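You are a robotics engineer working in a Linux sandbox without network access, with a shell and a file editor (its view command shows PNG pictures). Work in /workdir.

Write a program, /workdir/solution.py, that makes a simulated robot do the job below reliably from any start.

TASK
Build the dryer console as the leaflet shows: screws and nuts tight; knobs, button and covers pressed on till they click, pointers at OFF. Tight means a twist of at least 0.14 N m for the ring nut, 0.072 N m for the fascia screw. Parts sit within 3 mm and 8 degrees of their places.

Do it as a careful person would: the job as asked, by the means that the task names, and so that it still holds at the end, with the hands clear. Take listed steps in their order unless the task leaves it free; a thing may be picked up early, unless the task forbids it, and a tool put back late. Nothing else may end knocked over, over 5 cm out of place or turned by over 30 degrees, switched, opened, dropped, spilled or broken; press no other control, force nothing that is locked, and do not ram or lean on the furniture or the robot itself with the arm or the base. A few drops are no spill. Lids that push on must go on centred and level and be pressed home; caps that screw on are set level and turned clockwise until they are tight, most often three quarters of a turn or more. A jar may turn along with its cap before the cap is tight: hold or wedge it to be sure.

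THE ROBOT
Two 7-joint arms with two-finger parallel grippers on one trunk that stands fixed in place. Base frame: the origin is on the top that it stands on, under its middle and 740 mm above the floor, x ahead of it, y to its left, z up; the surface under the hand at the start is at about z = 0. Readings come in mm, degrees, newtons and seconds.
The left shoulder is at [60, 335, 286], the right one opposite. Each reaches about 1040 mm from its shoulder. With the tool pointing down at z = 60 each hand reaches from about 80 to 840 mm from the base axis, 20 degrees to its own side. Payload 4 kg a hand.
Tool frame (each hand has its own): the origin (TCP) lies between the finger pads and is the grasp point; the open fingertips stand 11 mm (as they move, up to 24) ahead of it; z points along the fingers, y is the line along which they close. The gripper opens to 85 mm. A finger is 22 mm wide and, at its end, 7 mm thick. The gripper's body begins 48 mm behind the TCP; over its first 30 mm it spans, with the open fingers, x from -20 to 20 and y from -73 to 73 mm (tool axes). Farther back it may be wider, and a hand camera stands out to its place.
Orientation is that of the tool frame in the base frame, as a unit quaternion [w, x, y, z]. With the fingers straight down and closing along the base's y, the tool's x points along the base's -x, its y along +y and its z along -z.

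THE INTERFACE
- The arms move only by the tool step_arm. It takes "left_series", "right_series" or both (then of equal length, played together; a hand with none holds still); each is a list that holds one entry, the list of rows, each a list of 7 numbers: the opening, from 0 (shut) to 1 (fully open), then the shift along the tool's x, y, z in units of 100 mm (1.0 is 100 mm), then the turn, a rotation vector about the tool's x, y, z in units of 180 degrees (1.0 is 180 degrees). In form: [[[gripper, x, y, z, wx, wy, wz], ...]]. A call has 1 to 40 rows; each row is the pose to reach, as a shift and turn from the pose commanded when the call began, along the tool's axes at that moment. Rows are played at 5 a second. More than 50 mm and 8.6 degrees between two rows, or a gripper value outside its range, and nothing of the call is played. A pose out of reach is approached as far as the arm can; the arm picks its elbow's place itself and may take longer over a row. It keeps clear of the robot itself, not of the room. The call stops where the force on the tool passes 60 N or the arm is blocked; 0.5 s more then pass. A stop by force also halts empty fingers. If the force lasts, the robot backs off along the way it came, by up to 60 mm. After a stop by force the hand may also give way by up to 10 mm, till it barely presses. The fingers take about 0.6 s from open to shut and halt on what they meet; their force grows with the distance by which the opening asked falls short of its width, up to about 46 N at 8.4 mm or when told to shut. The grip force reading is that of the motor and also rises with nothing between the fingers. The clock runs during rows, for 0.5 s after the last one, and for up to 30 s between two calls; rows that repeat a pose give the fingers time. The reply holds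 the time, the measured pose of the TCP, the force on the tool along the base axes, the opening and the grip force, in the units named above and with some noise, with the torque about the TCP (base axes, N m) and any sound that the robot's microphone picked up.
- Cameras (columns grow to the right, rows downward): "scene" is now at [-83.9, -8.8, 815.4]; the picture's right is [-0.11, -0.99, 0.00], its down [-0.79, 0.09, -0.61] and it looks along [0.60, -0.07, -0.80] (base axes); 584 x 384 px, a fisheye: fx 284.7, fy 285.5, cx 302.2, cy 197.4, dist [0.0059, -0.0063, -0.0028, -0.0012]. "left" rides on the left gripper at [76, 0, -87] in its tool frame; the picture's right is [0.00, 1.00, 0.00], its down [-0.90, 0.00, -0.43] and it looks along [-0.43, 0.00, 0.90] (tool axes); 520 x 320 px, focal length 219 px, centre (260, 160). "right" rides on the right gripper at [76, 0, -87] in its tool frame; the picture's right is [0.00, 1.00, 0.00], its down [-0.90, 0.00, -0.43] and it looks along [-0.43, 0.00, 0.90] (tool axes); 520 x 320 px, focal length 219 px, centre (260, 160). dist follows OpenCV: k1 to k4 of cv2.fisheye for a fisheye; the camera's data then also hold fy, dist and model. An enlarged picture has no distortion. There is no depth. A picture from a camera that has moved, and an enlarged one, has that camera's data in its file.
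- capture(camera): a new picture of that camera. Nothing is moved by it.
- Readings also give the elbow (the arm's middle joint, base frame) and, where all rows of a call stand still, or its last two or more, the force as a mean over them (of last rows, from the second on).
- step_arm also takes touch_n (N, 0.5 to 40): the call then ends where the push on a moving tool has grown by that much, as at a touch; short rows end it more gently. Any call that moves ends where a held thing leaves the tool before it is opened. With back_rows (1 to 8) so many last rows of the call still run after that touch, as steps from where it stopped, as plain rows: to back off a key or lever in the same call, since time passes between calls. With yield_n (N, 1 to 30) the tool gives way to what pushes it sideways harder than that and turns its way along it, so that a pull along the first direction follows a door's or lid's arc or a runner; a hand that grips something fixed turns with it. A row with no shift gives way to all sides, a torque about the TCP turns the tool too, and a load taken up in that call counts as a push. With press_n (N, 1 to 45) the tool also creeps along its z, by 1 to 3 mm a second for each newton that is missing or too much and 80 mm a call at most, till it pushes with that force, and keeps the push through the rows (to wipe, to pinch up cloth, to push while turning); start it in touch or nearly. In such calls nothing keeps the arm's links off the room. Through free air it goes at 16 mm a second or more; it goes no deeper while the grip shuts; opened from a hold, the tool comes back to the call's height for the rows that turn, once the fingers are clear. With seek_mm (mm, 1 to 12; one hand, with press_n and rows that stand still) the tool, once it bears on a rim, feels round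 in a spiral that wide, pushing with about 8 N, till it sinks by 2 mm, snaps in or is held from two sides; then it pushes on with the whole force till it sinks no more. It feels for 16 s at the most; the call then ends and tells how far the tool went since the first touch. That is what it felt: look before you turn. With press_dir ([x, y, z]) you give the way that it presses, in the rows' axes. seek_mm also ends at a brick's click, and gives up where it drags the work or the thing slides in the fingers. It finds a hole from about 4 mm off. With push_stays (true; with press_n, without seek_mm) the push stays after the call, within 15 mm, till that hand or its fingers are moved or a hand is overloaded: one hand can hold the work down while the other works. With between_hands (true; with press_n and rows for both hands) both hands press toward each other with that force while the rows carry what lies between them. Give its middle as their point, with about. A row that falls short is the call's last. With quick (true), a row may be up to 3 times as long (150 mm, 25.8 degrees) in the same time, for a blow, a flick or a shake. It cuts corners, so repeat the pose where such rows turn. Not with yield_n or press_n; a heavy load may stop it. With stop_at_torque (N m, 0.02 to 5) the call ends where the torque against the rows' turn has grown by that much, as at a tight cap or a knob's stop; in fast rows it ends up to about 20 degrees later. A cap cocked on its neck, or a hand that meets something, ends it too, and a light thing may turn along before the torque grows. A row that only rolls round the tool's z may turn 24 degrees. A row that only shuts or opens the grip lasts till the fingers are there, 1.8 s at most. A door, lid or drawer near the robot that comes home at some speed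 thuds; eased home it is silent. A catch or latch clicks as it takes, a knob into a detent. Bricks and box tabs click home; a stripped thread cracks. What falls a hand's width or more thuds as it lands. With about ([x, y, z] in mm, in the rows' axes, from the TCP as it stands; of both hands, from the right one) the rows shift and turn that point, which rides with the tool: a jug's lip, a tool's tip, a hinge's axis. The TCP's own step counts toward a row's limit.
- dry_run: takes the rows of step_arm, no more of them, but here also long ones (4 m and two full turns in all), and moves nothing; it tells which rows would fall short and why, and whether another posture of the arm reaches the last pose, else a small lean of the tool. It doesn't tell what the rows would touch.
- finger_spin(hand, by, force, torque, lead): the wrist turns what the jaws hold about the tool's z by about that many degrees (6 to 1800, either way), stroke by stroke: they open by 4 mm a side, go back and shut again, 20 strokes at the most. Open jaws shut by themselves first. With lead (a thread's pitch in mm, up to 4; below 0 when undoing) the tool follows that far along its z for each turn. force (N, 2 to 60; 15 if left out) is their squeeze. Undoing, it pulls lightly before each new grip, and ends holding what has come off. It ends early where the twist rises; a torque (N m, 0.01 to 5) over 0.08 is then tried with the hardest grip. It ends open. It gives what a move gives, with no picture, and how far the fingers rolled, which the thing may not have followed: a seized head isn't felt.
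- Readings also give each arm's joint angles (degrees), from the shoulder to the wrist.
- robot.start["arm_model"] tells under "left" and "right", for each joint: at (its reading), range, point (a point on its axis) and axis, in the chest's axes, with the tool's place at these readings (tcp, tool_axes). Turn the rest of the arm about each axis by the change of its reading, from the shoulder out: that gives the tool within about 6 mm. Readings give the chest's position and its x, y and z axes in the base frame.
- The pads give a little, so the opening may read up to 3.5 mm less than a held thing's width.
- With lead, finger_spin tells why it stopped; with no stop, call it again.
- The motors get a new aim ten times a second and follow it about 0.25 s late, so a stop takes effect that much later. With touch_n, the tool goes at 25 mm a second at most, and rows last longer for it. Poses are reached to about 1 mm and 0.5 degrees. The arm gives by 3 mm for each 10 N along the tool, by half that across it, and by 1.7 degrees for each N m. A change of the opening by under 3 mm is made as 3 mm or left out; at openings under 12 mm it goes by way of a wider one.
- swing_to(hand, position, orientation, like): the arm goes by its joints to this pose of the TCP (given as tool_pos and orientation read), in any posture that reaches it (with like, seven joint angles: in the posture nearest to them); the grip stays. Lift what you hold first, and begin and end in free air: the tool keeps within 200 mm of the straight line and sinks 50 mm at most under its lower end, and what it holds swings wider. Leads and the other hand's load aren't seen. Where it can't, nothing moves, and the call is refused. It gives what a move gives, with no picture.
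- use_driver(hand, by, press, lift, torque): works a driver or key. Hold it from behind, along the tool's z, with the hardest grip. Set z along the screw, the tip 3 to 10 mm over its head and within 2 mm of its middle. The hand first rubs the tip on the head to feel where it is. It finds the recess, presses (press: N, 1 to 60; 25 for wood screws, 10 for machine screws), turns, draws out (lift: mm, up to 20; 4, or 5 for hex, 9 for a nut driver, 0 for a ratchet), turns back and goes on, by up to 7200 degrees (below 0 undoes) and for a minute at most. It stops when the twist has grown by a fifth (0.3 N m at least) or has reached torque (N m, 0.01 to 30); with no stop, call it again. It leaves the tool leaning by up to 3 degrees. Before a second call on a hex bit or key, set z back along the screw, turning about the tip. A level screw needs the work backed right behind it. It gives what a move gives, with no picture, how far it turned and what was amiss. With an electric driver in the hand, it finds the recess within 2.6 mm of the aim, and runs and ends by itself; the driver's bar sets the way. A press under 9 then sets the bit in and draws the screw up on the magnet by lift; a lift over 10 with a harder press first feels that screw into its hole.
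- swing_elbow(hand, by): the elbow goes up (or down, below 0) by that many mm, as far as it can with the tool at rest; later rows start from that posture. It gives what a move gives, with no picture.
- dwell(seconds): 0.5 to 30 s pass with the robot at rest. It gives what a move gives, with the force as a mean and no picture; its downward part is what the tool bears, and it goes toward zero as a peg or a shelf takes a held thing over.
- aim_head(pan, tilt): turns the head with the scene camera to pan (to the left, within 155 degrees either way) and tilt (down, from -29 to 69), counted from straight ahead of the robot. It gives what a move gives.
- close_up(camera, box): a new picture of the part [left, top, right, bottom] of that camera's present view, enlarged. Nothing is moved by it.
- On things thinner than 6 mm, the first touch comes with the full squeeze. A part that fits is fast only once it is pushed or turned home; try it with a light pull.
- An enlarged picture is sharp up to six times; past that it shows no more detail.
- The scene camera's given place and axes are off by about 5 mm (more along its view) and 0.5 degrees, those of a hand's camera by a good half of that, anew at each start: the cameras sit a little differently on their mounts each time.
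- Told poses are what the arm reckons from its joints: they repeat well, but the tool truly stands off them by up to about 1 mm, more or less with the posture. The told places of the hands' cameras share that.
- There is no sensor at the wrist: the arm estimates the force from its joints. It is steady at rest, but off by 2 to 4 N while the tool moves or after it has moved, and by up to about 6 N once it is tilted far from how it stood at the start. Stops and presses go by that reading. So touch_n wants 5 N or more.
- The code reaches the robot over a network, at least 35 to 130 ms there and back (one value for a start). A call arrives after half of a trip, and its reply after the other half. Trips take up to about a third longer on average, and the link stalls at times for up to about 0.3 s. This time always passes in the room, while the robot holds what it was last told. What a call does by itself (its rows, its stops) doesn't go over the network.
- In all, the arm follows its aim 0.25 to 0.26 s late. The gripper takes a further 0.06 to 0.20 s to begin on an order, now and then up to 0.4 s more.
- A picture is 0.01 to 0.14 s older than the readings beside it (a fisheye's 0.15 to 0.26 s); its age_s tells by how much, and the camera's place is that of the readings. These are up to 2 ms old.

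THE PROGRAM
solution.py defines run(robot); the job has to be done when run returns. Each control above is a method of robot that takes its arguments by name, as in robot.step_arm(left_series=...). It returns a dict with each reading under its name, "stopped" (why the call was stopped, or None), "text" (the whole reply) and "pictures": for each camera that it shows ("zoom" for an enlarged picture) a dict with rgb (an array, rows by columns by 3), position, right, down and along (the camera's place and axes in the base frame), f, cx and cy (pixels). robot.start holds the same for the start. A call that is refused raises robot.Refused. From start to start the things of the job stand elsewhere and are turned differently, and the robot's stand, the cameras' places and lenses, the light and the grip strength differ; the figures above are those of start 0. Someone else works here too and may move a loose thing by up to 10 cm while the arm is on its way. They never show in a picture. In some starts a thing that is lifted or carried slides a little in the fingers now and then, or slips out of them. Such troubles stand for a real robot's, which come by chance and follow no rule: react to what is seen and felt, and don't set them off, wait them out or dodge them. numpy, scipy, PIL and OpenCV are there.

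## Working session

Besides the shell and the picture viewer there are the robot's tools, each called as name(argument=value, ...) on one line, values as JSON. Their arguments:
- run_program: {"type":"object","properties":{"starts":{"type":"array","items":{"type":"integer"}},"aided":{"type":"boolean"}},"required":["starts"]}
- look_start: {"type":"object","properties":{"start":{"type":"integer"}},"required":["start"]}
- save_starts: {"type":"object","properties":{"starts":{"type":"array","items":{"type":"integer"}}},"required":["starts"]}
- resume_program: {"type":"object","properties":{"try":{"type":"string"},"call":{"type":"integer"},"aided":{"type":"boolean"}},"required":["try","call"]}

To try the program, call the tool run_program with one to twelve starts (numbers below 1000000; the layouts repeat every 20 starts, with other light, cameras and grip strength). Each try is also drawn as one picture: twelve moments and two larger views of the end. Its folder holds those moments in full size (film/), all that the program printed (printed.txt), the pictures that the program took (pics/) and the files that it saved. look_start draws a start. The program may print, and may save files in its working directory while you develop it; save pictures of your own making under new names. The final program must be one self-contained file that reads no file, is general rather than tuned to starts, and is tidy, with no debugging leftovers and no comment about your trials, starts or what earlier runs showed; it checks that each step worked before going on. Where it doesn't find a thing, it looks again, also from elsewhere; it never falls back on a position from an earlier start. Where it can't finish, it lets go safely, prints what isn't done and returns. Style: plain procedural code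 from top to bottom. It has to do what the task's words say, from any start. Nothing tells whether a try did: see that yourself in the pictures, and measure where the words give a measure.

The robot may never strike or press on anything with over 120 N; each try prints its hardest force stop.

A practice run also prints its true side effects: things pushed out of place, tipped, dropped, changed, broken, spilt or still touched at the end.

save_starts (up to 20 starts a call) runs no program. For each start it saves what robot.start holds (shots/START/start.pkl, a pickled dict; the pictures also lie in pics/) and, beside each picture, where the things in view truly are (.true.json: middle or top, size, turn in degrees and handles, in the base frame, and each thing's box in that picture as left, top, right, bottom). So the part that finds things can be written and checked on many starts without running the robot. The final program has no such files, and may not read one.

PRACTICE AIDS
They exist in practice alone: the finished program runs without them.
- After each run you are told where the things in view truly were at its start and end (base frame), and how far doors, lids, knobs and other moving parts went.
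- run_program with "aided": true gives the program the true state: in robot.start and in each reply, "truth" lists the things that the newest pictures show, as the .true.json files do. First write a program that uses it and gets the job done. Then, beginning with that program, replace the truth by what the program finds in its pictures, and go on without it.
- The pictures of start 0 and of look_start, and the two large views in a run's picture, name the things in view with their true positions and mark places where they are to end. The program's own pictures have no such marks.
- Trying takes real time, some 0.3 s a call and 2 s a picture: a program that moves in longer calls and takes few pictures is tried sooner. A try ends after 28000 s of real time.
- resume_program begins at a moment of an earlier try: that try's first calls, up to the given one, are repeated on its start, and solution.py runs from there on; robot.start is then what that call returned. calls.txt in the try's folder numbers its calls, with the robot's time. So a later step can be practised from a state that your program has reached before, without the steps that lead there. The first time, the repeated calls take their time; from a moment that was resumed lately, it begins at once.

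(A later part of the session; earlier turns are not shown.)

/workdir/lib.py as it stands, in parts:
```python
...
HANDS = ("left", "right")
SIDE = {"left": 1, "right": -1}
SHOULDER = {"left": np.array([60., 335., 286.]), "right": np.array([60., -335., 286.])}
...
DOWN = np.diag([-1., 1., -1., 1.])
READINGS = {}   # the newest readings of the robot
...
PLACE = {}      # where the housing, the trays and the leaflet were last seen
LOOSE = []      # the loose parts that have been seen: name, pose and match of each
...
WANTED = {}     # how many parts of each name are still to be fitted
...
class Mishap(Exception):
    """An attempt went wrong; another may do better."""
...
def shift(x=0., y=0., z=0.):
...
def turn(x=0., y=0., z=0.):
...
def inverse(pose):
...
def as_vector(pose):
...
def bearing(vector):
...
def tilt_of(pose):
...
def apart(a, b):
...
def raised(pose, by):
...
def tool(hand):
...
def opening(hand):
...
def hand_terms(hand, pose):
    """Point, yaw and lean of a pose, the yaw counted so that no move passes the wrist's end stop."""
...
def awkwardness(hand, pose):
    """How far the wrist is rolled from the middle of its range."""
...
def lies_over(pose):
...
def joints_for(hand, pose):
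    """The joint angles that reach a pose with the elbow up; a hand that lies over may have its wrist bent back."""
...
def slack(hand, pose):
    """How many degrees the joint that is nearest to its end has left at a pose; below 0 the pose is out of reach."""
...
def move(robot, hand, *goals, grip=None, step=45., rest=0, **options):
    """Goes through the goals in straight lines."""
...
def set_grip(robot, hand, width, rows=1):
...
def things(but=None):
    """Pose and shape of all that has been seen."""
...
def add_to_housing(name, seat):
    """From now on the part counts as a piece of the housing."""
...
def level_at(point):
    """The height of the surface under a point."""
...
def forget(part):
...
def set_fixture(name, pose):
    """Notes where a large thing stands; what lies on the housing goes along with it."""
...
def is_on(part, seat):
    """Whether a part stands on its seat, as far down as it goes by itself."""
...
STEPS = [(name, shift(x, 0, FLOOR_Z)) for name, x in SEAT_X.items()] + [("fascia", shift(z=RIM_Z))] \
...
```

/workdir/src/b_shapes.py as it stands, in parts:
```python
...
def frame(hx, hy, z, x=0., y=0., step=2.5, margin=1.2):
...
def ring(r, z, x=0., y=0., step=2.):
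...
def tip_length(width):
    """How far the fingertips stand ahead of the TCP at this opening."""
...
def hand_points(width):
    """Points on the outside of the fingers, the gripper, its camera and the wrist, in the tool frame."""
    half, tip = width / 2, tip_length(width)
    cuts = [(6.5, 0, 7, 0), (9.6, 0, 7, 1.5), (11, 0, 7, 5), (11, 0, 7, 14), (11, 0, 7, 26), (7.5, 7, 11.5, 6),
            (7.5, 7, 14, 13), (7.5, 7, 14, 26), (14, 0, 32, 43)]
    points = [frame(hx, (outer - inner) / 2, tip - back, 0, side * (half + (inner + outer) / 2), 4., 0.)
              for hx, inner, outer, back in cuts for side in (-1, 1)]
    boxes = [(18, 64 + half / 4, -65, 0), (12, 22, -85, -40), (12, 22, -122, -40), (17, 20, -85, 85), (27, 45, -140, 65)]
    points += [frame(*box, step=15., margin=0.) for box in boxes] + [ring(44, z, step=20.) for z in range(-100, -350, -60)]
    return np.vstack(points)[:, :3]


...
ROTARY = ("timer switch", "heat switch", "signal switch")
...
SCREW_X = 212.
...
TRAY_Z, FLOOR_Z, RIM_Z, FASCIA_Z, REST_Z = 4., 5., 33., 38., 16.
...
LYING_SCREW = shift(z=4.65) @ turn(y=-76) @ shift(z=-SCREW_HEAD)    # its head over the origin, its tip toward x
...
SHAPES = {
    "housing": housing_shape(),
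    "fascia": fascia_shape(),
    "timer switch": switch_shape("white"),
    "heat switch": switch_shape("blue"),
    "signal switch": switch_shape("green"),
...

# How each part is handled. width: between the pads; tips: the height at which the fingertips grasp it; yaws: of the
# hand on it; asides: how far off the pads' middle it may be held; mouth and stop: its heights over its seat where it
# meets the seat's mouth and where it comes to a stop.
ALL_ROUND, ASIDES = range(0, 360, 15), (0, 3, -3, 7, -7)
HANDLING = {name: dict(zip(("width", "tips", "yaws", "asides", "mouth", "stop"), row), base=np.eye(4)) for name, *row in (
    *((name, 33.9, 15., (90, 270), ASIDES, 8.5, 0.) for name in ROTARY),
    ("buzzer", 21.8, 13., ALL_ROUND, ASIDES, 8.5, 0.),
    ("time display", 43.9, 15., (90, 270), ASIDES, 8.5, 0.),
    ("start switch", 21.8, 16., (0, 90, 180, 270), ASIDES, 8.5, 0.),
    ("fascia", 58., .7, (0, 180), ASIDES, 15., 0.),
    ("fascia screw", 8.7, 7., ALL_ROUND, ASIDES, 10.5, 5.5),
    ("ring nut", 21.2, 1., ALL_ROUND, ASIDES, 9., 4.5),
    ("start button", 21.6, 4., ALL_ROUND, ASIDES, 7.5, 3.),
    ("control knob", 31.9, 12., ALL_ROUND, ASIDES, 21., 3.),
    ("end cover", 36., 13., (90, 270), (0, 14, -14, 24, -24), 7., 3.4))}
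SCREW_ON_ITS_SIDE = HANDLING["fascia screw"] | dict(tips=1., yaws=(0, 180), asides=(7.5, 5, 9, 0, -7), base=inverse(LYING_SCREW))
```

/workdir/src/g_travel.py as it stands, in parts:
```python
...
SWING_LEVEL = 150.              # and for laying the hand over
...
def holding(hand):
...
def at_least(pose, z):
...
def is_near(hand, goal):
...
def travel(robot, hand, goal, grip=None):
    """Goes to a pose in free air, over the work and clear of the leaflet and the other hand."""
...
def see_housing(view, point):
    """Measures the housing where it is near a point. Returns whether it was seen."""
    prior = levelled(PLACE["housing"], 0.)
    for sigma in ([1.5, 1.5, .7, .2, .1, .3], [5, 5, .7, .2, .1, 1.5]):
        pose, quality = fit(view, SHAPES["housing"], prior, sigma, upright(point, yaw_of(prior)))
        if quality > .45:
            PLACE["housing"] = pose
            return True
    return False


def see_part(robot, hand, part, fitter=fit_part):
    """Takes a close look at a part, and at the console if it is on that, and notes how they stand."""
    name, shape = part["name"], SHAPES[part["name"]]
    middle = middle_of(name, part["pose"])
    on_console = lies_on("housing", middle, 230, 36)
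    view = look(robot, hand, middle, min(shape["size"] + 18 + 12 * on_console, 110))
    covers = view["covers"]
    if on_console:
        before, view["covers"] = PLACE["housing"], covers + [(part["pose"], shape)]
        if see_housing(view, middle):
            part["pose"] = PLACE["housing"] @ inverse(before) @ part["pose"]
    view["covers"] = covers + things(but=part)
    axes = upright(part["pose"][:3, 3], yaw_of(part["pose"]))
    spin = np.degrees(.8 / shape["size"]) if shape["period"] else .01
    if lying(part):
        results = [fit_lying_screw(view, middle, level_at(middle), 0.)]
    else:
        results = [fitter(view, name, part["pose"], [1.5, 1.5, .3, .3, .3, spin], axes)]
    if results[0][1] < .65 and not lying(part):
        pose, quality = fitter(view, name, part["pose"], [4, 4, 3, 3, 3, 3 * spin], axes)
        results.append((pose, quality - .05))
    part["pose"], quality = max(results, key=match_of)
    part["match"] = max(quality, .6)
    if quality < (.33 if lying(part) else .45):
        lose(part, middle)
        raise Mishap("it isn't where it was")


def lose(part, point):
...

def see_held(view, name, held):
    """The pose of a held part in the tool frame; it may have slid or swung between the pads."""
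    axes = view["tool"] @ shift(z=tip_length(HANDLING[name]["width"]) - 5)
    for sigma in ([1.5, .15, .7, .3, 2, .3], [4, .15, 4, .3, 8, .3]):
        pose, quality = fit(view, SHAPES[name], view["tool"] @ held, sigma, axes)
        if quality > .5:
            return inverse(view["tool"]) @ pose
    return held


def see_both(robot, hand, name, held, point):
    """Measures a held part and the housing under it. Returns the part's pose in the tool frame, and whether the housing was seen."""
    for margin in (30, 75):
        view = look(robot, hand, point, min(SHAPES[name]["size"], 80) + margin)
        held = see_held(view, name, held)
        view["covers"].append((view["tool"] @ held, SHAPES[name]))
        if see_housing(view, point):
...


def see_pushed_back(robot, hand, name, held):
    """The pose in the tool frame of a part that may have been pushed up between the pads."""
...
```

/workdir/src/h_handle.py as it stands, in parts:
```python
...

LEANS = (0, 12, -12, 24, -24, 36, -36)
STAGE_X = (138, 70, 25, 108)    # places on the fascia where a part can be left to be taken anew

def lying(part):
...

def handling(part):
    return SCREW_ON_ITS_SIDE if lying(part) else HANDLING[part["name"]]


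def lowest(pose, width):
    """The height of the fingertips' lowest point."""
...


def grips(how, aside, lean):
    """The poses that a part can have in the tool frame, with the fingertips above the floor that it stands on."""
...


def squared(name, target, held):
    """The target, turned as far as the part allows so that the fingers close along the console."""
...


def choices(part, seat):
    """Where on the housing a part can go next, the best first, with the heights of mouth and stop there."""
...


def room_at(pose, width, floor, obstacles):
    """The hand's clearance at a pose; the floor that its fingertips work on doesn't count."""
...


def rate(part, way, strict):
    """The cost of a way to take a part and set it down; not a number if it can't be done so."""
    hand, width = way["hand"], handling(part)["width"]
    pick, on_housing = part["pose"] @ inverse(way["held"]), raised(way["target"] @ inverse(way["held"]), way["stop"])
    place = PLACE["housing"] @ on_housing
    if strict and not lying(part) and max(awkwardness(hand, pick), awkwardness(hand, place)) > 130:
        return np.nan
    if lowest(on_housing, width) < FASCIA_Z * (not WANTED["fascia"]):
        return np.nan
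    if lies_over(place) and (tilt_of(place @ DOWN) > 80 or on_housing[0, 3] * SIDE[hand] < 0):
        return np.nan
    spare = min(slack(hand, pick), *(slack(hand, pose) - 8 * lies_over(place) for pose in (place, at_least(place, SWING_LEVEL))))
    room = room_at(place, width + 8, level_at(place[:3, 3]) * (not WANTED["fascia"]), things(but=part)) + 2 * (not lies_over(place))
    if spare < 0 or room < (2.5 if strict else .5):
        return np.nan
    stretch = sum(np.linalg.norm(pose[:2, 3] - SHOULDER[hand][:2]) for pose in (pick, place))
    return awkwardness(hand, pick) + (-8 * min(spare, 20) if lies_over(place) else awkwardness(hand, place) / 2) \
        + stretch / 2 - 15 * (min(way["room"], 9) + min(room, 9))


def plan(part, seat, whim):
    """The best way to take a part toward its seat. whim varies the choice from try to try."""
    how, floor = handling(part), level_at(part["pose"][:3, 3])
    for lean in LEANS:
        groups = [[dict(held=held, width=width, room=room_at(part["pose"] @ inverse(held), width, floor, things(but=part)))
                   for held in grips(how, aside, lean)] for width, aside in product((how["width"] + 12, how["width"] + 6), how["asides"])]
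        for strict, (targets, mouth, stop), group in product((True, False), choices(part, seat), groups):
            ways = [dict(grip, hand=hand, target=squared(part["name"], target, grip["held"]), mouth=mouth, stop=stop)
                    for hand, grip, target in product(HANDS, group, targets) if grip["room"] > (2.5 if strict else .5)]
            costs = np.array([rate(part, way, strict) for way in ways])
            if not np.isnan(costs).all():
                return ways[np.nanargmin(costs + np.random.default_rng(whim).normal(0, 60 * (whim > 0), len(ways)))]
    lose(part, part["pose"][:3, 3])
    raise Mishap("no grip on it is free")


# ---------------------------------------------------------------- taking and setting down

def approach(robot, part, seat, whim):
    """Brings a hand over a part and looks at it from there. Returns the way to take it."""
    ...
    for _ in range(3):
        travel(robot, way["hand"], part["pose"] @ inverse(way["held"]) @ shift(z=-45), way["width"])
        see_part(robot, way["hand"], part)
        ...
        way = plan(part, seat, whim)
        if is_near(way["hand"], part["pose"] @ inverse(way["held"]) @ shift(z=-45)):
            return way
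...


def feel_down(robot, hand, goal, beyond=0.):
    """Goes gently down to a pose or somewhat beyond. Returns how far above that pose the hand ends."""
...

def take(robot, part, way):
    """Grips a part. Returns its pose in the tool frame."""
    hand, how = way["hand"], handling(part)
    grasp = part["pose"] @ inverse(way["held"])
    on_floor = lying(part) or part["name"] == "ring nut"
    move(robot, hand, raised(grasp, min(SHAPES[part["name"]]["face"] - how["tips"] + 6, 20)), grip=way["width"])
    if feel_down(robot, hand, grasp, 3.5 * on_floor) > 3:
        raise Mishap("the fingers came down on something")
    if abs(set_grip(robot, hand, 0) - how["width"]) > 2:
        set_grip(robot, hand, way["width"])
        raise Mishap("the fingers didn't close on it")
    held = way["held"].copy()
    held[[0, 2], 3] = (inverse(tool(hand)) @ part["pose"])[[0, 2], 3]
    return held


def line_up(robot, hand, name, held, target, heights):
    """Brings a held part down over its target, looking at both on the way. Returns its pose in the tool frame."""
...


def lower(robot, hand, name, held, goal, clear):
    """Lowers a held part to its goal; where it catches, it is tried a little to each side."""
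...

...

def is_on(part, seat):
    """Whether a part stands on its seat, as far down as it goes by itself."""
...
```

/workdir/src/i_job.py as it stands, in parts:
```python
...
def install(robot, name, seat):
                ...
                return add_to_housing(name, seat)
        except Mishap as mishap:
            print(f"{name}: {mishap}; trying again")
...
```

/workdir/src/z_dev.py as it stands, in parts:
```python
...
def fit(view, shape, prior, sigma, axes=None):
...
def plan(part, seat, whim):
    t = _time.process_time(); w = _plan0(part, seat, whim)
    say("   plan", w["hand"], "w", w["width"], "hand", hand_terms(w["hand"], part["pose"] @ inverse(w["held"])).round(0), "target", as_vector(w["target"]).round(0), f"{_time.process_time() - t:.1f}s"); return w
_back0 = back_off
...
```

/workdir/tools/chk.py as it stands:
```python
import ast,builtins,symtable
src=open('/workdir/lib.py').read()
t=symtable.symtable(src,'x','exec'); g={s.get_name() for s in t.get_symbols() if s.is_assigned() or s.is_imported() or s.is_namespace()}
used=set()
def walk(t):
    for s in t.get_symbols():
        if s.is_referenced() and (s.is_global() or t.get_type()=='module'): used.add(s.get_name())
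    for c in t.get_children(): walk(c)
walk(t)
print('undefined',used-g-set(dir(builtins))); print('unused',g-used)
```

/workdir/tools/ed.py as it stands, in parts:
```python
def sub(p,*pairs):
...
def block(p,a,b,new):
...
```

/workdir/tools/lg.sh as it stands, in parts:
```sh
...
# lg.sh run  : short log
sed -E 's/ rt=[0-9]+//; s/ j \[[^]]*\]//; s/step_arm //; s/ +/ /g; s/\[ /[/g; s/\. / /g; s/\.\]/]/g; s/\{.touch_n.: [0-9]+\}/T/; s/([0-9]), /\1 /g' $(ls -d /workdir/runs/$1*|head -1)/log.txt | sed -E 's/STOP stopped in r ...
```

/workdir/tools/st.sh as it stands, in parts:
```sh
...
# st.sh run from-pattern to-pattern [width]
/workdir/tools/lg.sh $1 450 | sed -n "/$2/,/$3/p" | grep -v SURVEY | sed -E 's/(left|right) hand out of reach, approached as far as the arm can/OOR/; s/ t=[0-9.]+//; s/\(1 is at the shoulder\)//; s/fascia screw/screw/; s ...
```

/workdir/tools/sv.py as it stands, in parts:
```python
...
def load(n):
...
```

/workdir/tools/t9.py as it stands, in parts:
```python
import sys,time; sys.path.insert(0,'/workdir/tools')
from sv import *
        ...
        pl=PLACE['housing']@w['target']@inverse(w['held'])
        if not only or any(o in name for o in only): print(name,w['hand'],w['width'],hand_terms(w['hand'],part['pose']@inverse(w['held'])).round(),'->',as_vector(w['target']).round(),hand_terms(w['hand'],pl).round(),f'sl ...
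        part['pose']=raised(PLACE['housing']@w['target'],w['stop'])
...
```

```bash
cd /workdir && cp -r src old/src027 && cat > /tmp/e1.py <<'E'
import sys; sys.path.insert(0,'/workdir/tools')
from ed import *
sub('b_shapes.py',
("""    boxes = [(18, 64 + half / 4, -65, 0), (12, 22, -85, -40), (12, 22, -122, -40), (17, 20, -85, 85), (27, 45, -140, 65)]
    points += [frame(*box, step=15., margin=0.) for box in boxes] + [ring(44, z, step=20.) for z in range(-100, -350, -60)]""",
"""    boxes = [(18, 64 + half / 4, -65, 0), (17, 20, -85, 85), (27, 45, -140, 65)] + [(12, 22, z, -40) for z in (-85, -100, -122)]
    points += [frame(*box, step=10., margin=0.) for box in boxes] + [ring(44, z, step=20.) for z in range(-100, -350, -60)]"""))
block('b_shapes.py','# How each part is handled',None,'''# How each part is handled. width: between the pads; tips: the height at which the fingertips grasp it; yaws: of the
# hand on it; asides: how far off the pads' middle it may be held; mouth and stop: its heights over its seat where it
# meets the seat's mouth and where it comes to a stop.
ALL_ROUND, ASIDES, LEANS = range(0, 360, 15), (0, 3, -3, 7, -7), (0, 12, -12, 24, -24, 36, -36)
HANDLING = {name: dict(zip(("width", "tips", "yaws", "asides", "mouth", "stop"), row), base=np.eye(4)) for name, *row in (
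    *((name, 33.9, 15., (90, 270), ASIDES, 8.5, 0.) for name in ROTARY),
    ("buzzer", 21.8, 13., ALL_ROUND, ASIDES, 8.5, 0.),
    ("time display", 43.9, 15., (90, 270), ASIDES, 8.5, 0.),
    ("start switch", 21.8, 16., (0, 90, 180, 270), ASIDES, 8.5, 0.),
    ("fascia", 58., .7, (0, 180), ASIDES, 15., 0.),
    ("fascia screw", 8.7, 7., ALL_ROUND, ASIDES, 10.5, 5.5),
    ("ring nut", 21.2, 1., ALL_ROUND, ASIDES, 9., 4.5),
    ("start button", 21.6, 4., ALL_ROUND, ASIDES, 7.5, 3.),
    ("control knob", 31.9, 12., ALL_ROUND, ASIDES, 21., 3.),
    ("end cover", 36., 13., (90, 270), (0, 14, -14, 24, -24), 7., 3.4))}

# A screw on its side is taken across its head, and stood in a hole by laying the hand over. Where that can't be done,
# it is taken in any manner that is free and laid on the fascia first.
BY_ITS_HEAD = HANDLING["fascia screw"] | dict(tips=.7, yaws=(0, 180), base=inverse(LYING_SCREW))
ANYHOW = BY_ITS_HEAD | dict(width=14.5, yaws=ALL_ROUND, base=inverse(LYING_SCREW) @ shift(x=4))
SCREW_ON_ITS_SIDE = [BY_ITS_HEAD | dict(lean=lean, asides=asides, goals=["seat"])
                     for lean, asides in ((-8, (4.5, 6.5)), (-3, (6, 8.5)), (-14, (2.5,)))] \\
    + [how | dict(lean=lean, goals=["stage"]) for lean in LEANS[:5] for how in (BY_ITS_HEAD, ANYHOW)]
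''')

block('h_handle.py','LEANS = (0','STAGE_X','')
block('h_handle.py','def handling(part)','def lowest','''def manners(part):
    """The manners in which a part can be handled, the best first."""
    if lying(part):
        return SCREW_ON_ITS_SIDE
    goals = ["seat"] + ["stage"] * (level_at(part["pose"][:3, 3]) < FASCIA_Z)
    return [HANDLING[part["name"]] | dict(lean=lean, goals=goals) for lean in LEANS]


''')
block('h_handle.py','def grips(','def squared','''def grips(how, aside):
    """The poses that a part can have in the tool frame, with the fingertips above the floor that it stands on."""
    grasp = shift(z=how["tips"] + 5) @ DOWN @ turn(y=how["lean"]) @ shift(aside, 0, 5 - tip_length(how["width"]))
    lift = max(0., .7 - lowest(grasp, how["width"]))
    return [inverse(how["base"] @ turn(z=yaw) @ raised(grasp, lift)) for yaw in how["yaws"] if lift < 2.3]


''')
block('h_handle.py','def choices(','def room_at','''def choices(part, how, seat):
    """Where on the housing a part can go next, the best first, with the heights of mouth and stop there."""
    seats = [[seat]]
    if lying(part):
        seats = [[shift(x, 0, seat[2, 3]) @ turn(z=bearing([x, 0]) + yaw) for yaw in range(-50, 51, 10)]
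                 for x in sorted({seat[0, 3], SCREW_X})]
    stages = [shift(x, 0, FASCIA_Z) @ inverse(how["base"]) for x in STAGE_X if not WANTED["fascia"]]
    return [(group, how["mouth"], how["stop"]) for group in seats if "seat" in how["goals"]] \\
        + [([stage], 0., 0.) for stage in stages if "stage" in how["goals"] and apart(PLACE["housing"] @ stage, part["pose"]) > 20]


''')
block('h_handle.py','def rate(','# ---------------------------------------------------------------- taking','''def rate(part, way, strict):
    """The cost of a way to take a part and set it down; not a number if it can't be done so."""
    hand, width = way["hand"], way["width"]
    pick, on_housing = part["pose"] @ inverse(way["held"]), raised(way["target"] @ inverse(way["held"]), way["stop"])
    place = PLACE["housing"] @ on_housing
    if strict and not lying(part) and max(awkwardness(hand, pick), awkwardness(hand, place)) > 130:
        return np.nan
    if lowest(on_housing, width) < FASCIA_Z * (not WANTED["fascia"]):
        return np.nan
    if lies_over(place) and (place[2, 0] < 0 or tilt_of(place @ DOWN) > 80 or on_housing[0, 3] * SIDE[hand] < 0):
        return np.nan
    spare = min(slack(hand, pick), *(slack(hand, pose) - 8 * lies_over(place) for pose in (place, at_least(place, SWING_LEVEL))))
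    floor = 0. if WANTED["fascia"] else level_at(place[:3, 3])
    room = room_at(place, width + 8, floor, things(but=part)) + 2 * (not lies_over(place))
    if spare < 0 or room < (2.5 if strict else .5):
        return np.nan
    stretch = sum(np.linalg.norm(pose[:2, 3] - SHOULDER[hand][:2]) for pose in (pick, place))
    return awkwardness(hand, pick) + (-8 * min(spare, 20) if lies_over(place) else awkwardness(hand, place) / 2) \\
        + stretch / 2 - 15 * (min(way["room"], 9) + min(room, 9)) - 60 * is_near(hand, pick @ shift(z=-HOVER))


def plan(part, seat, whim):
    """The best way to take a part toward its seat. whim varies the choice from try to try."""
    floor, obstacles = level_at(part["pose"][:3, 3]), things(but=part)
    for how in manners(part):
        groups = [[how | dict(held=held, span=span, room=room_at(part["pose"] @ inverse(held), span, floor, obstacles))
                   for held in grips(how, aside)] for span, aside in product((how["width"] + 12, how["width"] + 6), how["asides"])]
        for strict, (targets, mouth, stop), group in product((True, False), choices(part, how, seat), groups):
            ways = [dict(grip, hand=hand, target=squared(part["name"], target, grip["held"]), mouth=mouth, stop=stop)
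                    for hand, grip, target in product(HANDS, group, targets) if grip["room"] > (2.5 if strict else .5)]
            costs = np.array([rate(part, way, strict) for way in ways])
            if not np.isnan(costs).all():
                return ways[np.nanargmin(costs + np.random.default_rng(whim).normal(0, 60 * (whim > 0), len(ways)))]
    lose(part, part["pose"][:3, 3])
    raise Mishap("no grip on it is free")


''')
sub('h_handle.py',
("STAGE_X = (138, 70, 25, 108)    #","HOVER = 45.                     # how far the hand stands back to look at what it is about to take\nSTAGE_X = (138, 70, 25, 108)    #"),
('@ shift(z=-45), way["width"])','@ shift(z=-HOVER), way["span"])'),
('@ shift(z=-45)):','@ shift(z=-HOVER)):'))
block('h_handle.py','def take(','def line_up','''def take(robot, part, way):
    """Grips a part. Returns its pose in the tool frame."""
    hand, name, grasp = way["hand"], part["name"], part["pose"] @ inverse(way["held"])
    move(robot, hand, raised(grasp, min(SHAPES[name]["face"] - way["tips"] + 6, 20)), grip=way["span"])
    if feel_down(robot, hand, grasp, 3.5 * (lying(part) or name == "ring nut")) > 3:
        raise Mishap("the fingers came down on something")
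    if not HANDLING[name]["width"] - 2 < set_grip(robot, hand, 0) < way["width"] + 2:
        set_grip(robot, hand, way["span"], 2)
        raise Mishap("the fingers didn't close on it")
    held = way["held"].copy()
    held[[0, 2], 3] = (inverse(tool(hand)) @ part["pose"])[[0, 2], 3]
    return held


''')
block('h_handle.py','def lower(','def is_on','''def lower(robot, hand, name, held, goal, depth):
    """Lowers a held part to its goal, which lies that deep in its mouth; where it catches, it is tried a little to each side."""
    tries = [(0, 0, 0)] + [(r * np.cos(a), r * np.sin(a), r * np.sin(2.4 * a))
                           for r in (1.2, 2.2) for a in np.radians([0, 180, 90, 270, 45, 225, 135, 315])]
    gaps = [depth]
    for x, y, yaw in tries:
        aim = shift(x, y) @ shift(*goal[:3, 3]) @ turn(z=yaw) @ shift(*-goal[:3, 3]) @ goal @ inverse(held)
        move(robot, hand, raised(aim, gaps[-1] + 2.5))
        gap = feel_down(robot, hand, aim, 3.)
        if name == "fascia screw" and 0 < depth and gap < 3:
            feel_down(robot, hand, aim, 2.)
            held = see_pushed_back(robot, hand, name, held)
            gap = (tool(hand) @ held)[2, 3] - goal[2, 3]
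        gaps.append(gap)
        goes_no_deeper = sum(other < depth - 3 for other in gaps) >= 4 and gap < min(gaps) + .7
        if gap < 2.2 or not depth or goes_no_deeper:
            return
        move(robot, hand, raised(tool(hand), 2.5))
    raise Mishap("it doesn't go into its place")


def release(robot, hand):
    set_grip(robot, hand, opening(hand) + 8, 2)
    move(robot, hand, raised(tool(hand), HOVER))


def put_back(robot, hand, part, held):
    """Sets a held part down where it was taken, or else where the hand is."""
    try:
        if not holding(hand):
            raise Mishap("it has been dropped")
        travel(robot, hand, raised(part["pose"] @ inverse(held), 40))
    except (Mishap, robot.Refused):
        lose(part, tool(hand)[:3, 3])
    if holding(hand):
        feel_down(robot, hand, tool(hand), tool(hand)[2, 3])
        release(robot, hand)


def bring(robot, part, seat, whim):
    """Takes a part and sets it on its seat, or on a place from which it can go there next."""
    name, way = part["name"], approach(robot, part, seat, whim)
    hand, target, mouth, stop = way["hand"], way["target"], way["mouth"], way["stop"]
    held = take(robot, part, way)
    try:
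        held = line_up(robot, hand, name, held, target, (mouth + 24, max(mouth, 2) + 4))
        lower(robot, hand, name, held, raised(PLACE["housing"] @ target, stop), mouth - stop)
    except (Mishap, robot.Refused):
        put_back(robot, hand, part, held)
        raise
    release(robot, hand)
    part["pose"] = raised(PLACE["housing"] @ target, stop)
    see_part(robot, hand, part, lambda view, name, *rest: fit(view, SHAPES[name], *rest))


''')

sub('g_travel.py',
("""            PLACE["housing"] = pose
            return True""","""            set_fixture("housing", pose)
            return True"""),
("""        before, view["covers"] = PLACE["housing"], covers + [(part["pose"], shape)]
        if see_housing(view, middle):
            part["pose"] = PLACE["housing"] @ inverse(before) @ part["pose"]
""","""        view["covers"] = covers + [(part["pose"], shape)]
        see_housing(view, middle)
"""),
("results.append((pose, quality - .05))","results.append((pose, quality - .05 - .02 * abs(pose[2, 3] - axes[2, 3]) * (results[0][1] > .5)))"))
block('g_travel.py','def see_held(','def see_both','''def see_held(view, name, held):
    """The pose of a held part in the tool frame; it may have slid down or swung between the pads."""
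    prior, axes = view["tool"] @ held, view["tool"] @ shift(z=tip_length(HANDLING[name]["width"]) - 5)
    kept, slid = (fit(view, SHAPES[name], prior, [across, .15, down, .3, 2, .3], axes) for across, down in ((1.5, .7), (.1, 4)))
    pose, quality = slid if slid[0][2, 3] < prior[2, 3] - 2.5 and slid[1] > kept[1] - .01 else kept
    if quality < .42:
        pose, quality = fit(view, SHAPES[name], prior, [4, .15, 4, .3, 8, .3], axes)
    return inverse(view["tool"]) @ pose if quality > .5 else held


''')
sub('i_job.py',("        except Mishap as mishap:","        except (Mishap, robot.Refused) as mishap:"))
sub('z_dev.py',('"w", w["width"]','"w", w["span"], "lean", w["lean"]'))
E
python3 /tmp/e1.py && ./build.sh && python3 tools/chk.py; sed -i "s/w\['width'\]/w['span'],w['lean']/" tools/t9.py; for r in 027_start3 027_start6 027_start10 027_start12 027_start15; do echo $r; python3 tools/t9.py $r screw; done
```

```text
undefined set()
unused {'ANYHOW', 'FLOOR_Z', 'run'}
027_start3
027_start6
027_start10
027_start12
027_start15Traceback (most recent call last):
  File "/workdir/tools/t9.py", line 13, in <module>
    try: w=plan(part,seat,0)
           ~~~~^^^^^^^^^^^^^
  File "/workdir/lib.py", line 1273, in plan
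    costs = np.array([rate(part, way, strict) for way in ways])
                      ~~~~^^^^^^^^^^^^^^^^^^^
  File "/workdir/lib.py", line 1261, in rate
    + stretch / 2 - 15 * (min(way["room"], 9) + min(room, 9)) - 60 * is_near(hand, pick @ shift(z=-HOVER))
                                                                     ~~~~~~~^^^^^^^^^^^^^^^^^^^^^^^^^^^^^^
  File "/workdir/lib.py", line 1037, in is_near
    return apart(tool(hand), goal) < 12 and angle_between(tool(hand), goal) < 30
                 ~~~~^^^^^^
  File "/workdir/lib.py", line 304, in tool
    w, x, y, z = READINGS[hand + "_orientation"]
                 ~~~~~~~~^^^^^^^^^^^^^^^^^^^^^^^
KeyError: 'right_orientation'
Traceback (most recent call last):
  File "/workdir/tools/t9.py", line 13, in <module>
    try: w=plan(part,seat,0)
           ~~~~^^^^^^^^^^^^^
  File "/workdir/lib.py", line 1273, in plan
    costs = np.array([rate(part, way, strict) for way in ways])
                      ~~~~^^^^^^^^^^^^^^^^^^^
  File "/workdir/lib.py", line 1261, in rate
    + stretch / 2 - 15 * (min(way["room"], 9) + min(room, 9)) - 60 * is_near(hand, pick @ shift(z=-HOVER))
                                                                     ~~~~~~~^^^^^^^^^^^^^^^^^^^^^^^^^^^^^^
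  File "/workdir/lib.py", line 1037, in is_near
    return apart(tool(hand), goal) < 12 and angle_between(tool(hand), goal) < 30
                 ~~~~^^^^^^
  File "/workdir/lib.py", line 304, in tool
    w, x, y, z = READINGS[hand + "_orientation"]
                 ~~~~~~~~^^^^^^^^^^^^^^^^^^^^^^^
KeyError: 'right_orientation'
Traceback (most recent call last):
  File "/workdir/tools/t9.py", line 13, in <module>
    try: w=plan(part,seat,0)
           ~~~~^^^^^^^^^^^^^
  File "/workdir/lib.py", line 1273, in plan
    costs = np.array([rate(part, way, strict) for way in ways])
                      ~~~~^^^^^^^^^^^^^^^^^^^
  File "/workdir/lib.py", line 1261, in rate
    + stretch / 2 - 15 * (min(way["room"], 9) + min(room, 9)) - 60 * is_near(hand, pick @ shift(z=-HOVER))
                                                                     ~~~~~~~^^^^^^^^^^^^^^^^^^^^^^^^^^^^^^
  File "/workdir/lib.py", line 1037, in is_near
    return apart(tool(hand), goal) < 12 and angle_between(tool(hand), goal) < 30
                 ~~~~^^^^^^
  File "/workdir/lib.py", line 304, in tool
    w, x, y, z = READINGS[hand + "_orientation"]
                 ~~~~~~~~^^^^^^^^^^^^^^^^^^^^^^^
KeyError: 'right_orientation'
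Traceback (most recent call last):
  File "/workdir/tools/t9.py", line 13, in <module>
    try: w=plan(part,seat,0)
           ~~~~^^^^^^^^^^^^^
  File "/workdir/lib.py", line 1273, in plan
    costs = np.array([rate(part, way, strict) for way in ways])
                      ~~~~^^^^^^^^^^^^^^^^^^^
  File "/workdir/lib.py", line 1261, in rate
    + stretch / 2 - 15 * (min(way["room"], 9) + min(room, 9)) - 60 * is_near(hand, pick @ shift(z=-HOVER))
                                                                     ~~~~~~~^^^^^^^^^^^^^^^^^^^^^^^^^^^^^^
  File "/workdir/lib.py", line 1037, in is_near
    return apart(tool(hand), goal) < 12 and angle_between(tool(hand), goal) < 30
                 ~~~~^^^^^^
  File "/workdir/lib.py", line 304, in tool
    w, x, y, z = READINGS[hand + "_orientation"]
                 ~~~~~~~~^^^^^^^^^^^^^^^^^^^^^^^
KeyError: 'right_orientation'
Traceback (most recent call last):
  File "/workdir/tools/t9.py", line 13, in <module>
    try: w=plan(part,seat,0)
           ~~~~^^^^^^^^^^^^^
  File "/workdir/lib.py", line 1273, in plan
    costs = np.array([rate(part, way, strict) for way in ways])
                      ~~~~^^^^^^^^^^^^^^^^^^^
  File "/workdir/lib.py", line 1261, in rate
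    + stretch / 2 - 15 * (min(way["room"], 9) + min(room, 9)) - 60 * is_near(hand, pick @ shift(z=-HOVER))
                                                                     ~~~~~~~^^^^^^^^^^^^^^^^^^^^^^^^^^^^^^
  File "/workdir/lib.py", line 1037, in is_near
    return apart(tool(hand), goal) < 12 and angle_between(tool(hand), goal) < 30
                 ~~~~^^^^^^
  File "/workdir/lib.py", line 304, in tool
    w, x, y, z = READINGS[hand + "_orientation"]
                 ~~~~~~~~^^^^^^^^^^^^^^^^^^^^^^^
KeyError: 'right_orientation'
```

```bash
cd /workdir && cat > tools/t9.py <<'E'
import sys,time,os; sys.path.insert(0,'/workdir/tools')
from sv import *
np.set_printoptions(precision=1,suppress=True,linewidth=170)
d=glob.glob(f'/workdir/runs/{sys.argv[1]}')[0]
s=pickle.load(open(d+'/s00.pkl','rb'))
PLACE.update(s['PLACE']); LOOSE[:]=s['LOOSE']; WANTED.update(s['WANTED']); READINGS.update(s['READINGS'])
only=sys.argv[2:] 
I=lambda a:' '.join(str(int(round(x))) for x in a)
for name,seat in STEPS:
    parts=[p for p in LOOSE if p['name']==name and p['match']>.55]
    if not parts: print(sys.argv[1],name,'MISSING'); add_to_housing(name,seat); continue
    part=max(parts,key=promise)
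    for i in range(4):
        t=time.time()
        try: w=plan(part,seat,0)
        except Mishap as e: print(sys.argv[1],name,e,time.time()-t); break
        pl=PLACE['housing']@w['target']@inverse(w['held'])
        if not only or any(o in name for o in only) or w['lean'] or i: print(sys.argv[1],name[-6:],w['hand'][0],round(w['span']),w['lean'],'|',I(hand_terms(w['hand'],part['pose']@inverse(w['held']))[:4]),'->',I(w['target'][[0,2],3]),'| tilt',I([tilt_of(pl@DOWN)]),f'slack {slack(w["hand"],pl):.0f} room {w["room"]:.0f} {time.time()-t:.1f}s')
        part['pose']=raised(PLACE['housing']@w['target'],w['stop'])
        if is_on(part,seat): break
    forget(part); add_to_housing(name,seat)
E
for r in 025_start{1,2,5,7} 027_start{0,3,4,6,8,9,10,11,12,13,14,15}; do python3 tools/t9.py $r screw 2>&1 | tail -8; done
```

```text
025_start1  screw r 21 -8 | 327 71 26 246 -> -212 28 | tilt 68 slack 36 room 14 0.0s
025_start1  screw l 21 -8 | 363 130 26 162 -> 212 28 | tilt 68 slack 31 room 20 0.0s
025_start1 ng nut r 33 0 | 503 -24 63 224 -> -155 38 | tilt 0 slack 34 room 5 0.3s
025_start1 ng nut r 33 0 | 503 -24 63 224 -> -82 38 | tilt 0 slack 36 room 5 0.3s
025_start1 l knob r 44 0 | 503 -24 74 254 -> -155 40 | tilt 0 slack 34 room 12 0.3s
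025_start2  screw r 21 -8 | 299 9 26 180 -> -212 28 | tilt 68 slack 36 room 19 0.0s
025_start2  screw l 21 -8 | 287 55 26 186 -> 212 28 | tilt 68 slack 30 room 20 0.0s
025_start2 ng nut r 33 0 | 478 -95 63 218 -> -82 38 | tilt 0 slack 24 room 5 0.3s
025_start5  screw r 21 -8 | 274 72 26 294 -> -212 28 | tilt 68 slack 35 room 20 0.0s
025_start5  screw l 15 -8 | 464 81 26 6 -> 212 28 | tilt 68 slack 28 room 1 0.0s
025_start5 ng nut r 33 0 | 540 -75 63 220 -> -155 38 | tilt 0 slack 37 room 5 0.3s
025_start5 ng nut r 33 0 | 540 -75 63 220 -> -9 38 | tilt 0 slack 42 room 5 0.3s
025_start5 l knob r 44 0 | 540 -75 74 250 -> -9 40 | tilt 0 slack 43 room 12 0.3s
025_start5 end cover MISSING
025_start7  screw r 21 -8 | 318 189 26 186 -> -212 28 | tilt 68 slack 27 room 18 0.0s
025_start7  screw l 21 -8 | 442 214 26 228 -> 212 28 | tilt 68 slack 31 room 12 0.0s
025_start7 ng nut r 33 0 | 475 11 63 222 -> -155 38 | tilt 0 slack 26 room 5 0.3s
025_start7 l knob r 44 0 | 475 11 74 252 -> -155 40 | tilt 0 slack 27 room 12 0.3s
027_start0  screw l 15 0 | 397 145 25 108 -> 150 40 | tilt 0 slack 54 room 3 0.1s
027_start0  screw r 21 -8 | 487 -3 64 99 -> -212 28 | tilt 68 slack 31 room 5 0.0s
027_start0  screw l 21 0 | 299 198 25 156 -> 150 40 | tilt 0 slack 54 room 20 0.5s
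027_start0  screw l 21 -8 | 487 -3 64 99 -> 212 28 | tilt 68 slack 36 room 5 0.0s
027_start0 ng nut r 33 0 | 486 4 63 234 -> -82 38 | tilt 0 slack 41 room 5 0.3s
027_start0 l knob r 44 0 | 486 4 74 264 -> -82 40 | tilt 0 slack 41 room 12 0.3s
027_start3 heat switch MISSING
027_start3  screw r 15 -8 | 420 88 30 288 -> -212 28 | tilt 68 slack 36 room 5 0.0s
027_start3  screw r 21 -12 | 250 -41 26 300 -> 150 40 | tilt 12 slack 28 room 2 0.7s
027_start3  screw r 21 0 | 461 -162 63 268 -> 82 40 | tilt 0 slack 28 room 5 0.5s
027_start3  screw r 21 0 | 458 -230 63 268 -> 150 40 | tilt 0 slack 33 room 5 0.5s
027_start3  screw r 21 0 | 461 -162 63 268 -> 82 40 | tilt 0 slack 28 room 5 0.5s
027_start3 ng nut r 33 0 | 461 -162 63 223 -> -82 38 | tilt 0 slack 25 room 5 0.4s
027_start4  screw r 21 -8 | 469 105 30 300 -> -212 28 | tilt 68 slack 36 room 17 0.0s
027_start4  screw r 26 0 | 286 -13 25 219 -> 146 40 | tilt 0 slack 42 room 4 0.4s
027_start4  screw l 21 -8 | 489 -133 64 80 -> 212 28 | tilt 68 slack 27 room 5 0.0s
027_start4 ng nut r 33 0 | 491 -122 63 215 -> -82 38 | tilt 0 slack 25 room 5 0.3s
027_start6  screw r 21 -8 | 413 -31 26 276 -> -212 28 | tilt 68 slack 36 room 9 0.0s
027_start6  screw r 26 0 | 272 -24 25 213 -> 146 40 | tilt 0 slack 45 room 2 0.4s
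027_start6  screw l 21 -8 | 498 -127 64 92 -> 212 28 | tilt 68 slack 32 room 5 0.0s
027_start6 ng nut r 33 0 | 497 -116 63 227 -> -155 38 | tilt 0 slack 37 room 5 0.3s
027_start8  screw r 21 -8 | 370 99 26 360 -> -212 28 | tilt 68 slack 36 room 10 0.0s
027_start8  screw l 21 -3 | 253 115 25 300 -> 212 28 | tilt 73 slack 21 room 1 0.2s
027_start8 l knob r 44 0 | 494 5 74 256 -> -155 40 | tilt 0 slack 35 room 12 0.3s
027_start9  screw r 21 -8 | 334 -44 26 294 -> -212 28 | tilt 68 slack 36 room 20 0.0s
027_start9  screw l 21 -8 | 257 -23 26 282 -> 212 28 | tilt 68 slack 35 room 20 0.0s
027_start9 ng nut r 33 0 | 457 -147 63 228 -> -155 38 | tilt 0 slack 31 room 5 0.3s
027_start10  screw r 15 -8 | 326 199 26 264 -> -212 28 | tilt 68 slack 36 room 1 0.0s
027_start10  screw l 21 0 | 270 158 25 246 -> 150 40 | tilt 0 slack 46 room 17 0.1s
027_start10  screw l 21 -8 | 452 18 64 97 -> 212 28 | tilt 68 slack 36 room 5 0.0s
027_start10 ng nut r 33 0 | 451 25 63 232 -> -155 38 | tilt 0 slack 32 room 5 0.3s
027_start10 l knob r 44 0 | 451 25 74 262 -> -155 40 | tilt 0 slack 32 room 12 0.3s
027_start11  screw r 21 -8 | 313 164 26 108 -> -212 28 | tilt 68 slack 34 room 19 0.0s
027_start11  screw l 21 -8 | 260 79 26 294 -> 212 28 | tilt 68 slack 36 room 18 0.0s
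027_start11 ng nut r 33 0 | 453 -14 63 231 -> -82 38 | tilt 0 slack 32 room 5 0.3s
027_start11 l knob r 44 0 | 453 -14 74 261 -> -155 40 | tilt 0 slack 32 room 12 0.3s
027_start12  screw r 21 -8 | 310 131 26 96 -> -212 28 | tilt 68 slack 36 room 20 0.0s
027_start12  screw r 20 0 | 393 136 29 225 -> 146 40 | tilt 0 slack 51 room 1 0.3s
027_start12  screw l 21 -8 | 514 -92 64 100 -> 212 28 | tilt 68 slack 35 room 5 0.0s
027_start12 ng nut r 33 0 | 512 -81 63 235 -> -82 38 | tilt 0 slack 44 room 5 0.3s
027_start12 l knob r 44 0 | 512 -81 74 265 -> -82 40 | tilt 0 slack 44 room 12 0.3s
027_start13 switch r 46 12 | 717 -649 42 182 -> -9 5 | tilt 12 slack 27 room 9 0.1s
027_start13  screw r 21 -8 | 329 19 26 222 -> -212 28 | tilt 68 slack 35 room 20 0.0s
027_start13  screw l 21 -8 | 269 -6 26 138 -> 212 28 | tilt 68 slack 28 room 17 0.0s
027_start13 ng nut r 33 0 | 534 -111 63 223 -> -82 38 | tilt 0 slack 39 room 5 0.3s
027_start14 switch r 46 12 | 717 -653 42 185 -> -9 5 | tilt 12 slack 21 room 7 0.1s
027_start14  screw r 15 -8 | 368 -35 26 312 -> -212 28 | tilt 68 slack 34 room 1 0.0s
027_start14  screw l 21 -8 | 404 -48 26 132 -> 212 28 | tilt 68 slack 34 room 9 0.0s
027_start15  screw r 21 -8 | 483 188 30 216 -> -212 28 | tilt 68 slack 23 room 19 0.0s
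027_start15  screw r 21 0 | 293 113 25 282 -> 150 40 | tilt 0 slack 50 room 20 0.1s
027_start15  screw l 21 -8 | 480 -38 64 87 -> 212 28 | tilt 68 slack 32 room 5 0.0s
027_start15 ng nut r 33 0 | 480 -31 63 222 -> -155 38 | tilt 0 slack 26 room 5 0.3s
027_start15 l knob r 44 0 | 480 -31 74 252 -> -82 40 | tilt 0 slack 29 room 12 0.3s
027_start15  cover r 48 24 | 463 -479 49 179 -> 212 26 | tilt 24 slack 45 room 2 0.1s
```

```bash
cd /workdir && cat > /tmp/d1.py <<'E'
import sys,time,os; sys.path.insert(0,'/workdir/tools')
from sv import *
np.set_printoptions(precision=1,suppress=True,linewidth=170)
s=pickle.load(open('/workdir/runs/027_start3/s08.pkl','rb'))
PLACE.update(s['PLACE']); LOOSE[:]=s['LOOSE']; WANTED.update(s['WANTED']); READINGS.update(s['READINGS'])
for n,seat in STEPS[:8]: add_to_housing(n,seat)
WANTED.update(s['WANTED'])
print({k:as_vector(p)[[0,1,5]] for k,p in PLACE.items()}); print([(p['name'],p['pose'][:2,3]) for p in LOOSE])
how=SCREW_ON_ITS_SIDE[0]
for held in grips(how,4.5):
  for yaw in range(-90,91,15):
    t=shift(212,0,33)@turn(z=yaw); pl=PLACE['housing']@t@inverse(held)
    if pl[2,0]<0 or tilt_of(pl@DOWN)>80: continue
    print(yaw,tilt_of(pl@DOWN).round(),joints_for('left',pl).round(),round(slack('left',pl)),round(slack('left',at_least(pl,150))),[(i,round(r,1)) for i,th in enumerate(things()) if (r:=room_at(pl,16.7,38,[th]))<10])
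E
python3 /tmp/d1.py
```

```text
{'housing': array([ 454.8, -300. ,   87.7]), 'switch tray': array([ 531.7, -655.8,   89.3]), 'knob tray': array([556.2,  59.6,  96.3]), 'leaflet': array([361.2, -95.5,  84.4])}
[('end cover', array([ 311.7, -254. ])), ('end cover', array([455.8, -77.6])), ('fascia screw', array([259.3, -56.8])), ('ring nut', array([682.3,  69.8])), ('ring nut', array([550.9,  55.8])), ('ring nut', array([616.7,  62.6])), ('start button', array([456. ,  48.2])), ('control knob', array([556.8,   2.2])), ('control knob', array([623. ,   8.3])), ('control knob', array([689. ,  15.4])), ('end cover', array([ 424.3, -697.2])), ('end cover', array([ 441.5, -601.2])), ('post', array([423.4,  39.4])), ('post', array([428.8, -10.9]))]
-90 68.0 [ 32.  98.   0.   0. -43. 139. 133.] -26 -30 [(0, np.float64(5.0)), (5, np.float64(-5.0))]
-75 68.0 [ 27.  98.   0.   0. -51. 131. 124.] -22 -22 [(0, np.float64(5.0)), (5, np.float64(-4.9))]
-60 68.0 [ 23.  99.   0.   0. -57. 122. 116.] -22 -8 [(0, np.float64(5.0)), (5, np.float64(-4.9))]
-45 68.0 [ 19.  79.   0.  48. 125. -97. -45.] 16 13 [(0, np.float64(5.0)), (5, np.float64(-4.9))]
-30 68.0 [ 16.  71.   0.  71. 116. -82. -36.] 29 28 [(0, np.float64(5.0)), (5, np.float64(-4.9))]
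-15 68.0 [ 15.  65.   0.  91. 101. -71. -25.] 35 40 [(0, np.float64(5.0)), (5, np.float64(-5.0))]
0 68.0 [ 16.  62.   0. 107.  81. -66. -11.] 33 30 [(0, np.float64(5.0)), (5, np.float64(-5.0))]
15 68.0 [ 20.  61.   0. 121.  56. -69.   2.] 19 16 [(0, np.float64(5.0)), (5, np.float64(-5.0))]
30 68.0 [ 30.  63.   0. 131.  30. -79.   7.] 9 6 [(0, np.float64(5.0)), (5, np.float64(-5.0))]
45 68.0 [ 45.  64.   0. 135.   2. -87.   1.] 5 2 [(0, np.float64(5.0)), (5, np.float64(-5.0))]
60 68.0 [ 61.  63.   0. 131. -27. -81.  -7.] 9 5 [(0, np.float64(5.0)), (5, np.float64(-5.0))]
75 68.0 [ 72.  62.   0. 122. -53. -70.  -3.] 18 15 [(0, np.float64(5.0)), (3, np.float64(7.9)), (5, np.float64(-5.0))]
90 68.0 [ 77.  62.   0. 109. -78. -66.  10.] 31 28 [(0, np.float64(5.0)), (3, np.float64(-42.4)), (5, np.float64(-4.9))]
```

```bash
cd /workdir/runs && grep -c "left the tool" */log.txt | grep -v ":0"; grep -o "heard:.*" 02[57]*/log.txt | sort | uniq -c | sort -k2 | awk '{$1=$1};1' | sed 's/log.txt:heard://' | grep -v snap | cut -c1-120 | head -30; ls 027_start0 | grep -v "^[vps][0-9]"; grep -h "STOP" 02[57]*/log.txt | sed -E 's/.*STOP //; s/[0-9]+/N/g; s/left|right/H/g' | cut -c1-150 | sort | uniq -c | sort -rn | head -12
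```

```text
020_start0/log.txt:1
024_start0/log.txt:1
024_start2/log.txt:1
calls.txt
film
film.png
log.txt
moves.pkl
pics
printed.txt
solution.py
    495 stopped in row N (H hand): the force on the tool changed by as much as was asked; the commanded pose now lies on the row's line, as far along as t
    150 stopped in row N (H hand): the force on the tool changed by as much as was asked; the commanded pose now lies on the row's line, as far along as th
     57 the twist at the wrist rose to the torque asked for fingers rolled:N.N strokes:N
      9 stopped in row N (H hand): the force on the tool changed by as much as was asked; the commanded pose now lies on the row's line, as far along as t har
      7 stopped in row N (H hand): the force on the tool changed by as much as was asked; the commanded pose now lies on the row's line, as far along as th ha
      4 the twist at the wrist rose to the torque asked for hardest press of base, trunk or arm so far:N N fingers rolled:N.N strokes:N
      4 stopped in row N (H hand): the force on the tool changed by as much as was asked; the commanded pose now lies on the row's line, as far along as th st
      3 stopped in row N (H hand): the force on the tool changed by as much as was asked; the commanded pose now lies on the row's line, as far along as t sto
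      2 stopped in row N (H hand): the force on the tool passed its limit at N N (the readings are from after the stop); the commanded pose is now the me stop
```

```bash
cd /workdir/runs && for d in 020_start0 024_start0 024_start2; do echo $d; grep -B4 -A2 "left the tool" $d/log.txt | sed -E 's/ j \[[^]]*\]//; s/rt=[0-9]+//' | cut -c1-260; done; grep -h "heard" 0[12]*/log.txt | grep -o "heard.*" | sed -E 's/[0-9]+/N/g' | cut -c1-80 | sort | uniq -c
```

```text
020_start0
4 t=205.1  step_arm r 1  [473.8, 77.4, 76.2] F [0.5, -0.9, 0.6] w 22.1 0.1 
5 t=206.0  step_arm r 1 {'touch_n': 6} [474.1, 77.6, 69.4] F [0.2, -1.2, 0.4] w 22.1 0.1 
6 t=207.1  step_arm r 1  [474.3, 77.9, 70.9] F [-0.6, -0.9, 2.1] w 0.0 35.9 
width 0.0
7 t=208.0  step_arm r 4  [473.7, 77.7, 78.5] F [-1.6, -2.3, -1.0] w 0.0 36.9 STOP stopped in row 3 (right hand): the held thing left the tool; the commanded pose is now the
8 t=211.0  step_arm r 12  [555.5, -339.4, 86.6] F [0.3, -2.4, -0.9] w 0.0 37.0 
9 close_up r {'box': [169.0, 131.0, 342.0, 237.0]}
024_start0
   fit v042 fascia q=0.86 [ 672.6 -126.    17.7   -0.    -0.    92.7] d [ 0.4 -0.6  0.2  0.1  0.3 -0.1] 
   plan right w 70.0 hand [ 673. -126.   38.  273.    0.    0.] target [ 0.  0. 33.  0.  0.  0.] 0.0s
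157 t=199.8  take<bring step_arm r 1  [671.0, -125.5, 47.1] F [0.6, -0.8, -1.2] w 70.8 0.0 
158 t=200.7  feel_down<take step_arm r 1 {'touch_n': 7} [673.8, -125.8, 39.0] F [-0.2, -1.6, -1.0] w 70.8 0.0 
159 t=202.8  take<bring step_arm r 1  [674.9, -124.9, 45.5] F [-0.3, -2.7, 1.2] w 0.0 36.7 STOP stopped in row 1 (right hand): the held thing left the tool; the commanded pose is now the measured one
!! MISHAP it slipped from the fingers
160 t=203.9  back_off<back_off step_arm r 2  [674.7, -124.7, 114.7] F [-0.5, -1.8, 1.0] w 0.0 36.8 
024_start2
   plan right w 45.9 hand [ 518. -634.   43.  178.    0.    0.] target [-82.   0.   5.   0.   0.   0.] 0.0s
67 t=93.0  take<bring step_arm r 1  [518.2, -633.7, 61.2] F [-1.2, -1.4, 3.2] w 45.6 0.1 
68 t=94.3  feel_down<take step_arm r 1 {'touch_n': 7} [517.9, -634.7, 42.8] F [-0.5, -0.8, 1.2] w 45.6 0.1 
69 t=95.5  take<bring step_arm r 1  [517.2, -635.2, 42.8] F [0.0, -1.0, 1.5] w 34.0 47.1 
70 t=97.0  travel<line_up step_arm r 11  [504.9, -575.0, 115.8] F [-1.5, -0.7, 3.8] w 0.0 29.1 STOP stopped in row 4 (right hand): the held thing left the tool; the commanded pose is now the measured one
!! MISHAP it slipped from the fingers
71 t=99.6  travel<survey step_arm r 7  [464.7, -574.9, 310.2] F [-2.1, -0.9, 2.2] w 84.8 0.2 
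      1 heard:pop
     62 heard:snap
      6 heard:snap hardest press of base, trunk or arm so far:N N
```

```bash
cd /workdir/runs && ls 024_start2/film 024_start2/p*.jpg | tr '\n' ' '; grep -A40 "left the tool" 024_start2/log.txt | grep -E "SURVEY|plan|step [0-9]" | cut -c1-100 | head; cd ..; python3 tools/mont.py view/a.png 1 .8 runs/024_start2/p05.jpg
```

```text
024_start2/p01.jpg 024_start2/p02.jpg 024_start2/p03.jpg 024_start2/p04.jpg 024_start2/p05.jpg 024_start2/p06.jpg 024_start2/p07.jpg 024_start2/p08.jpg 024_start2/p09.jpg 024_start2/p10.jpg 024_start2/p11.jpg 024_start2/p12.jpg 024_start2/p13.jpg 024_start2/p14.jpg 024_start2/p15.jpg 024_start2/p16.jpg 024_start2/p17.jpg    SURVEY p05 {'housing': [461.0, -231.0, 83.0], 'switch ': [538.0, -589.0, 88.0], 'knob tr': [532.0
   plan right w 45.9 hand [ 522. -638.   42.  180.    0.    0.] target [-82.   0.   5.   0.   0.   0
   plan right w 45.9 hand [ 521. -638.   43.  180.    0.    0.] target [-82.   0.   5.   0.   0.   0
== step 2 signal switch call 90 t=121.8
   plan right w 45.9 hand [ 662. -639.   42.  179.    0.    0.] target [-9.  0.  5.  0.  0.  0.] 0.0
   plan right w 45.9 hand [ 662. -639.   42.  178.    0.    0.] target [-9.  0.  5.  0.  0.  0.] 0.0ls: cannot access '024_start2/film': No such file or directory
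```

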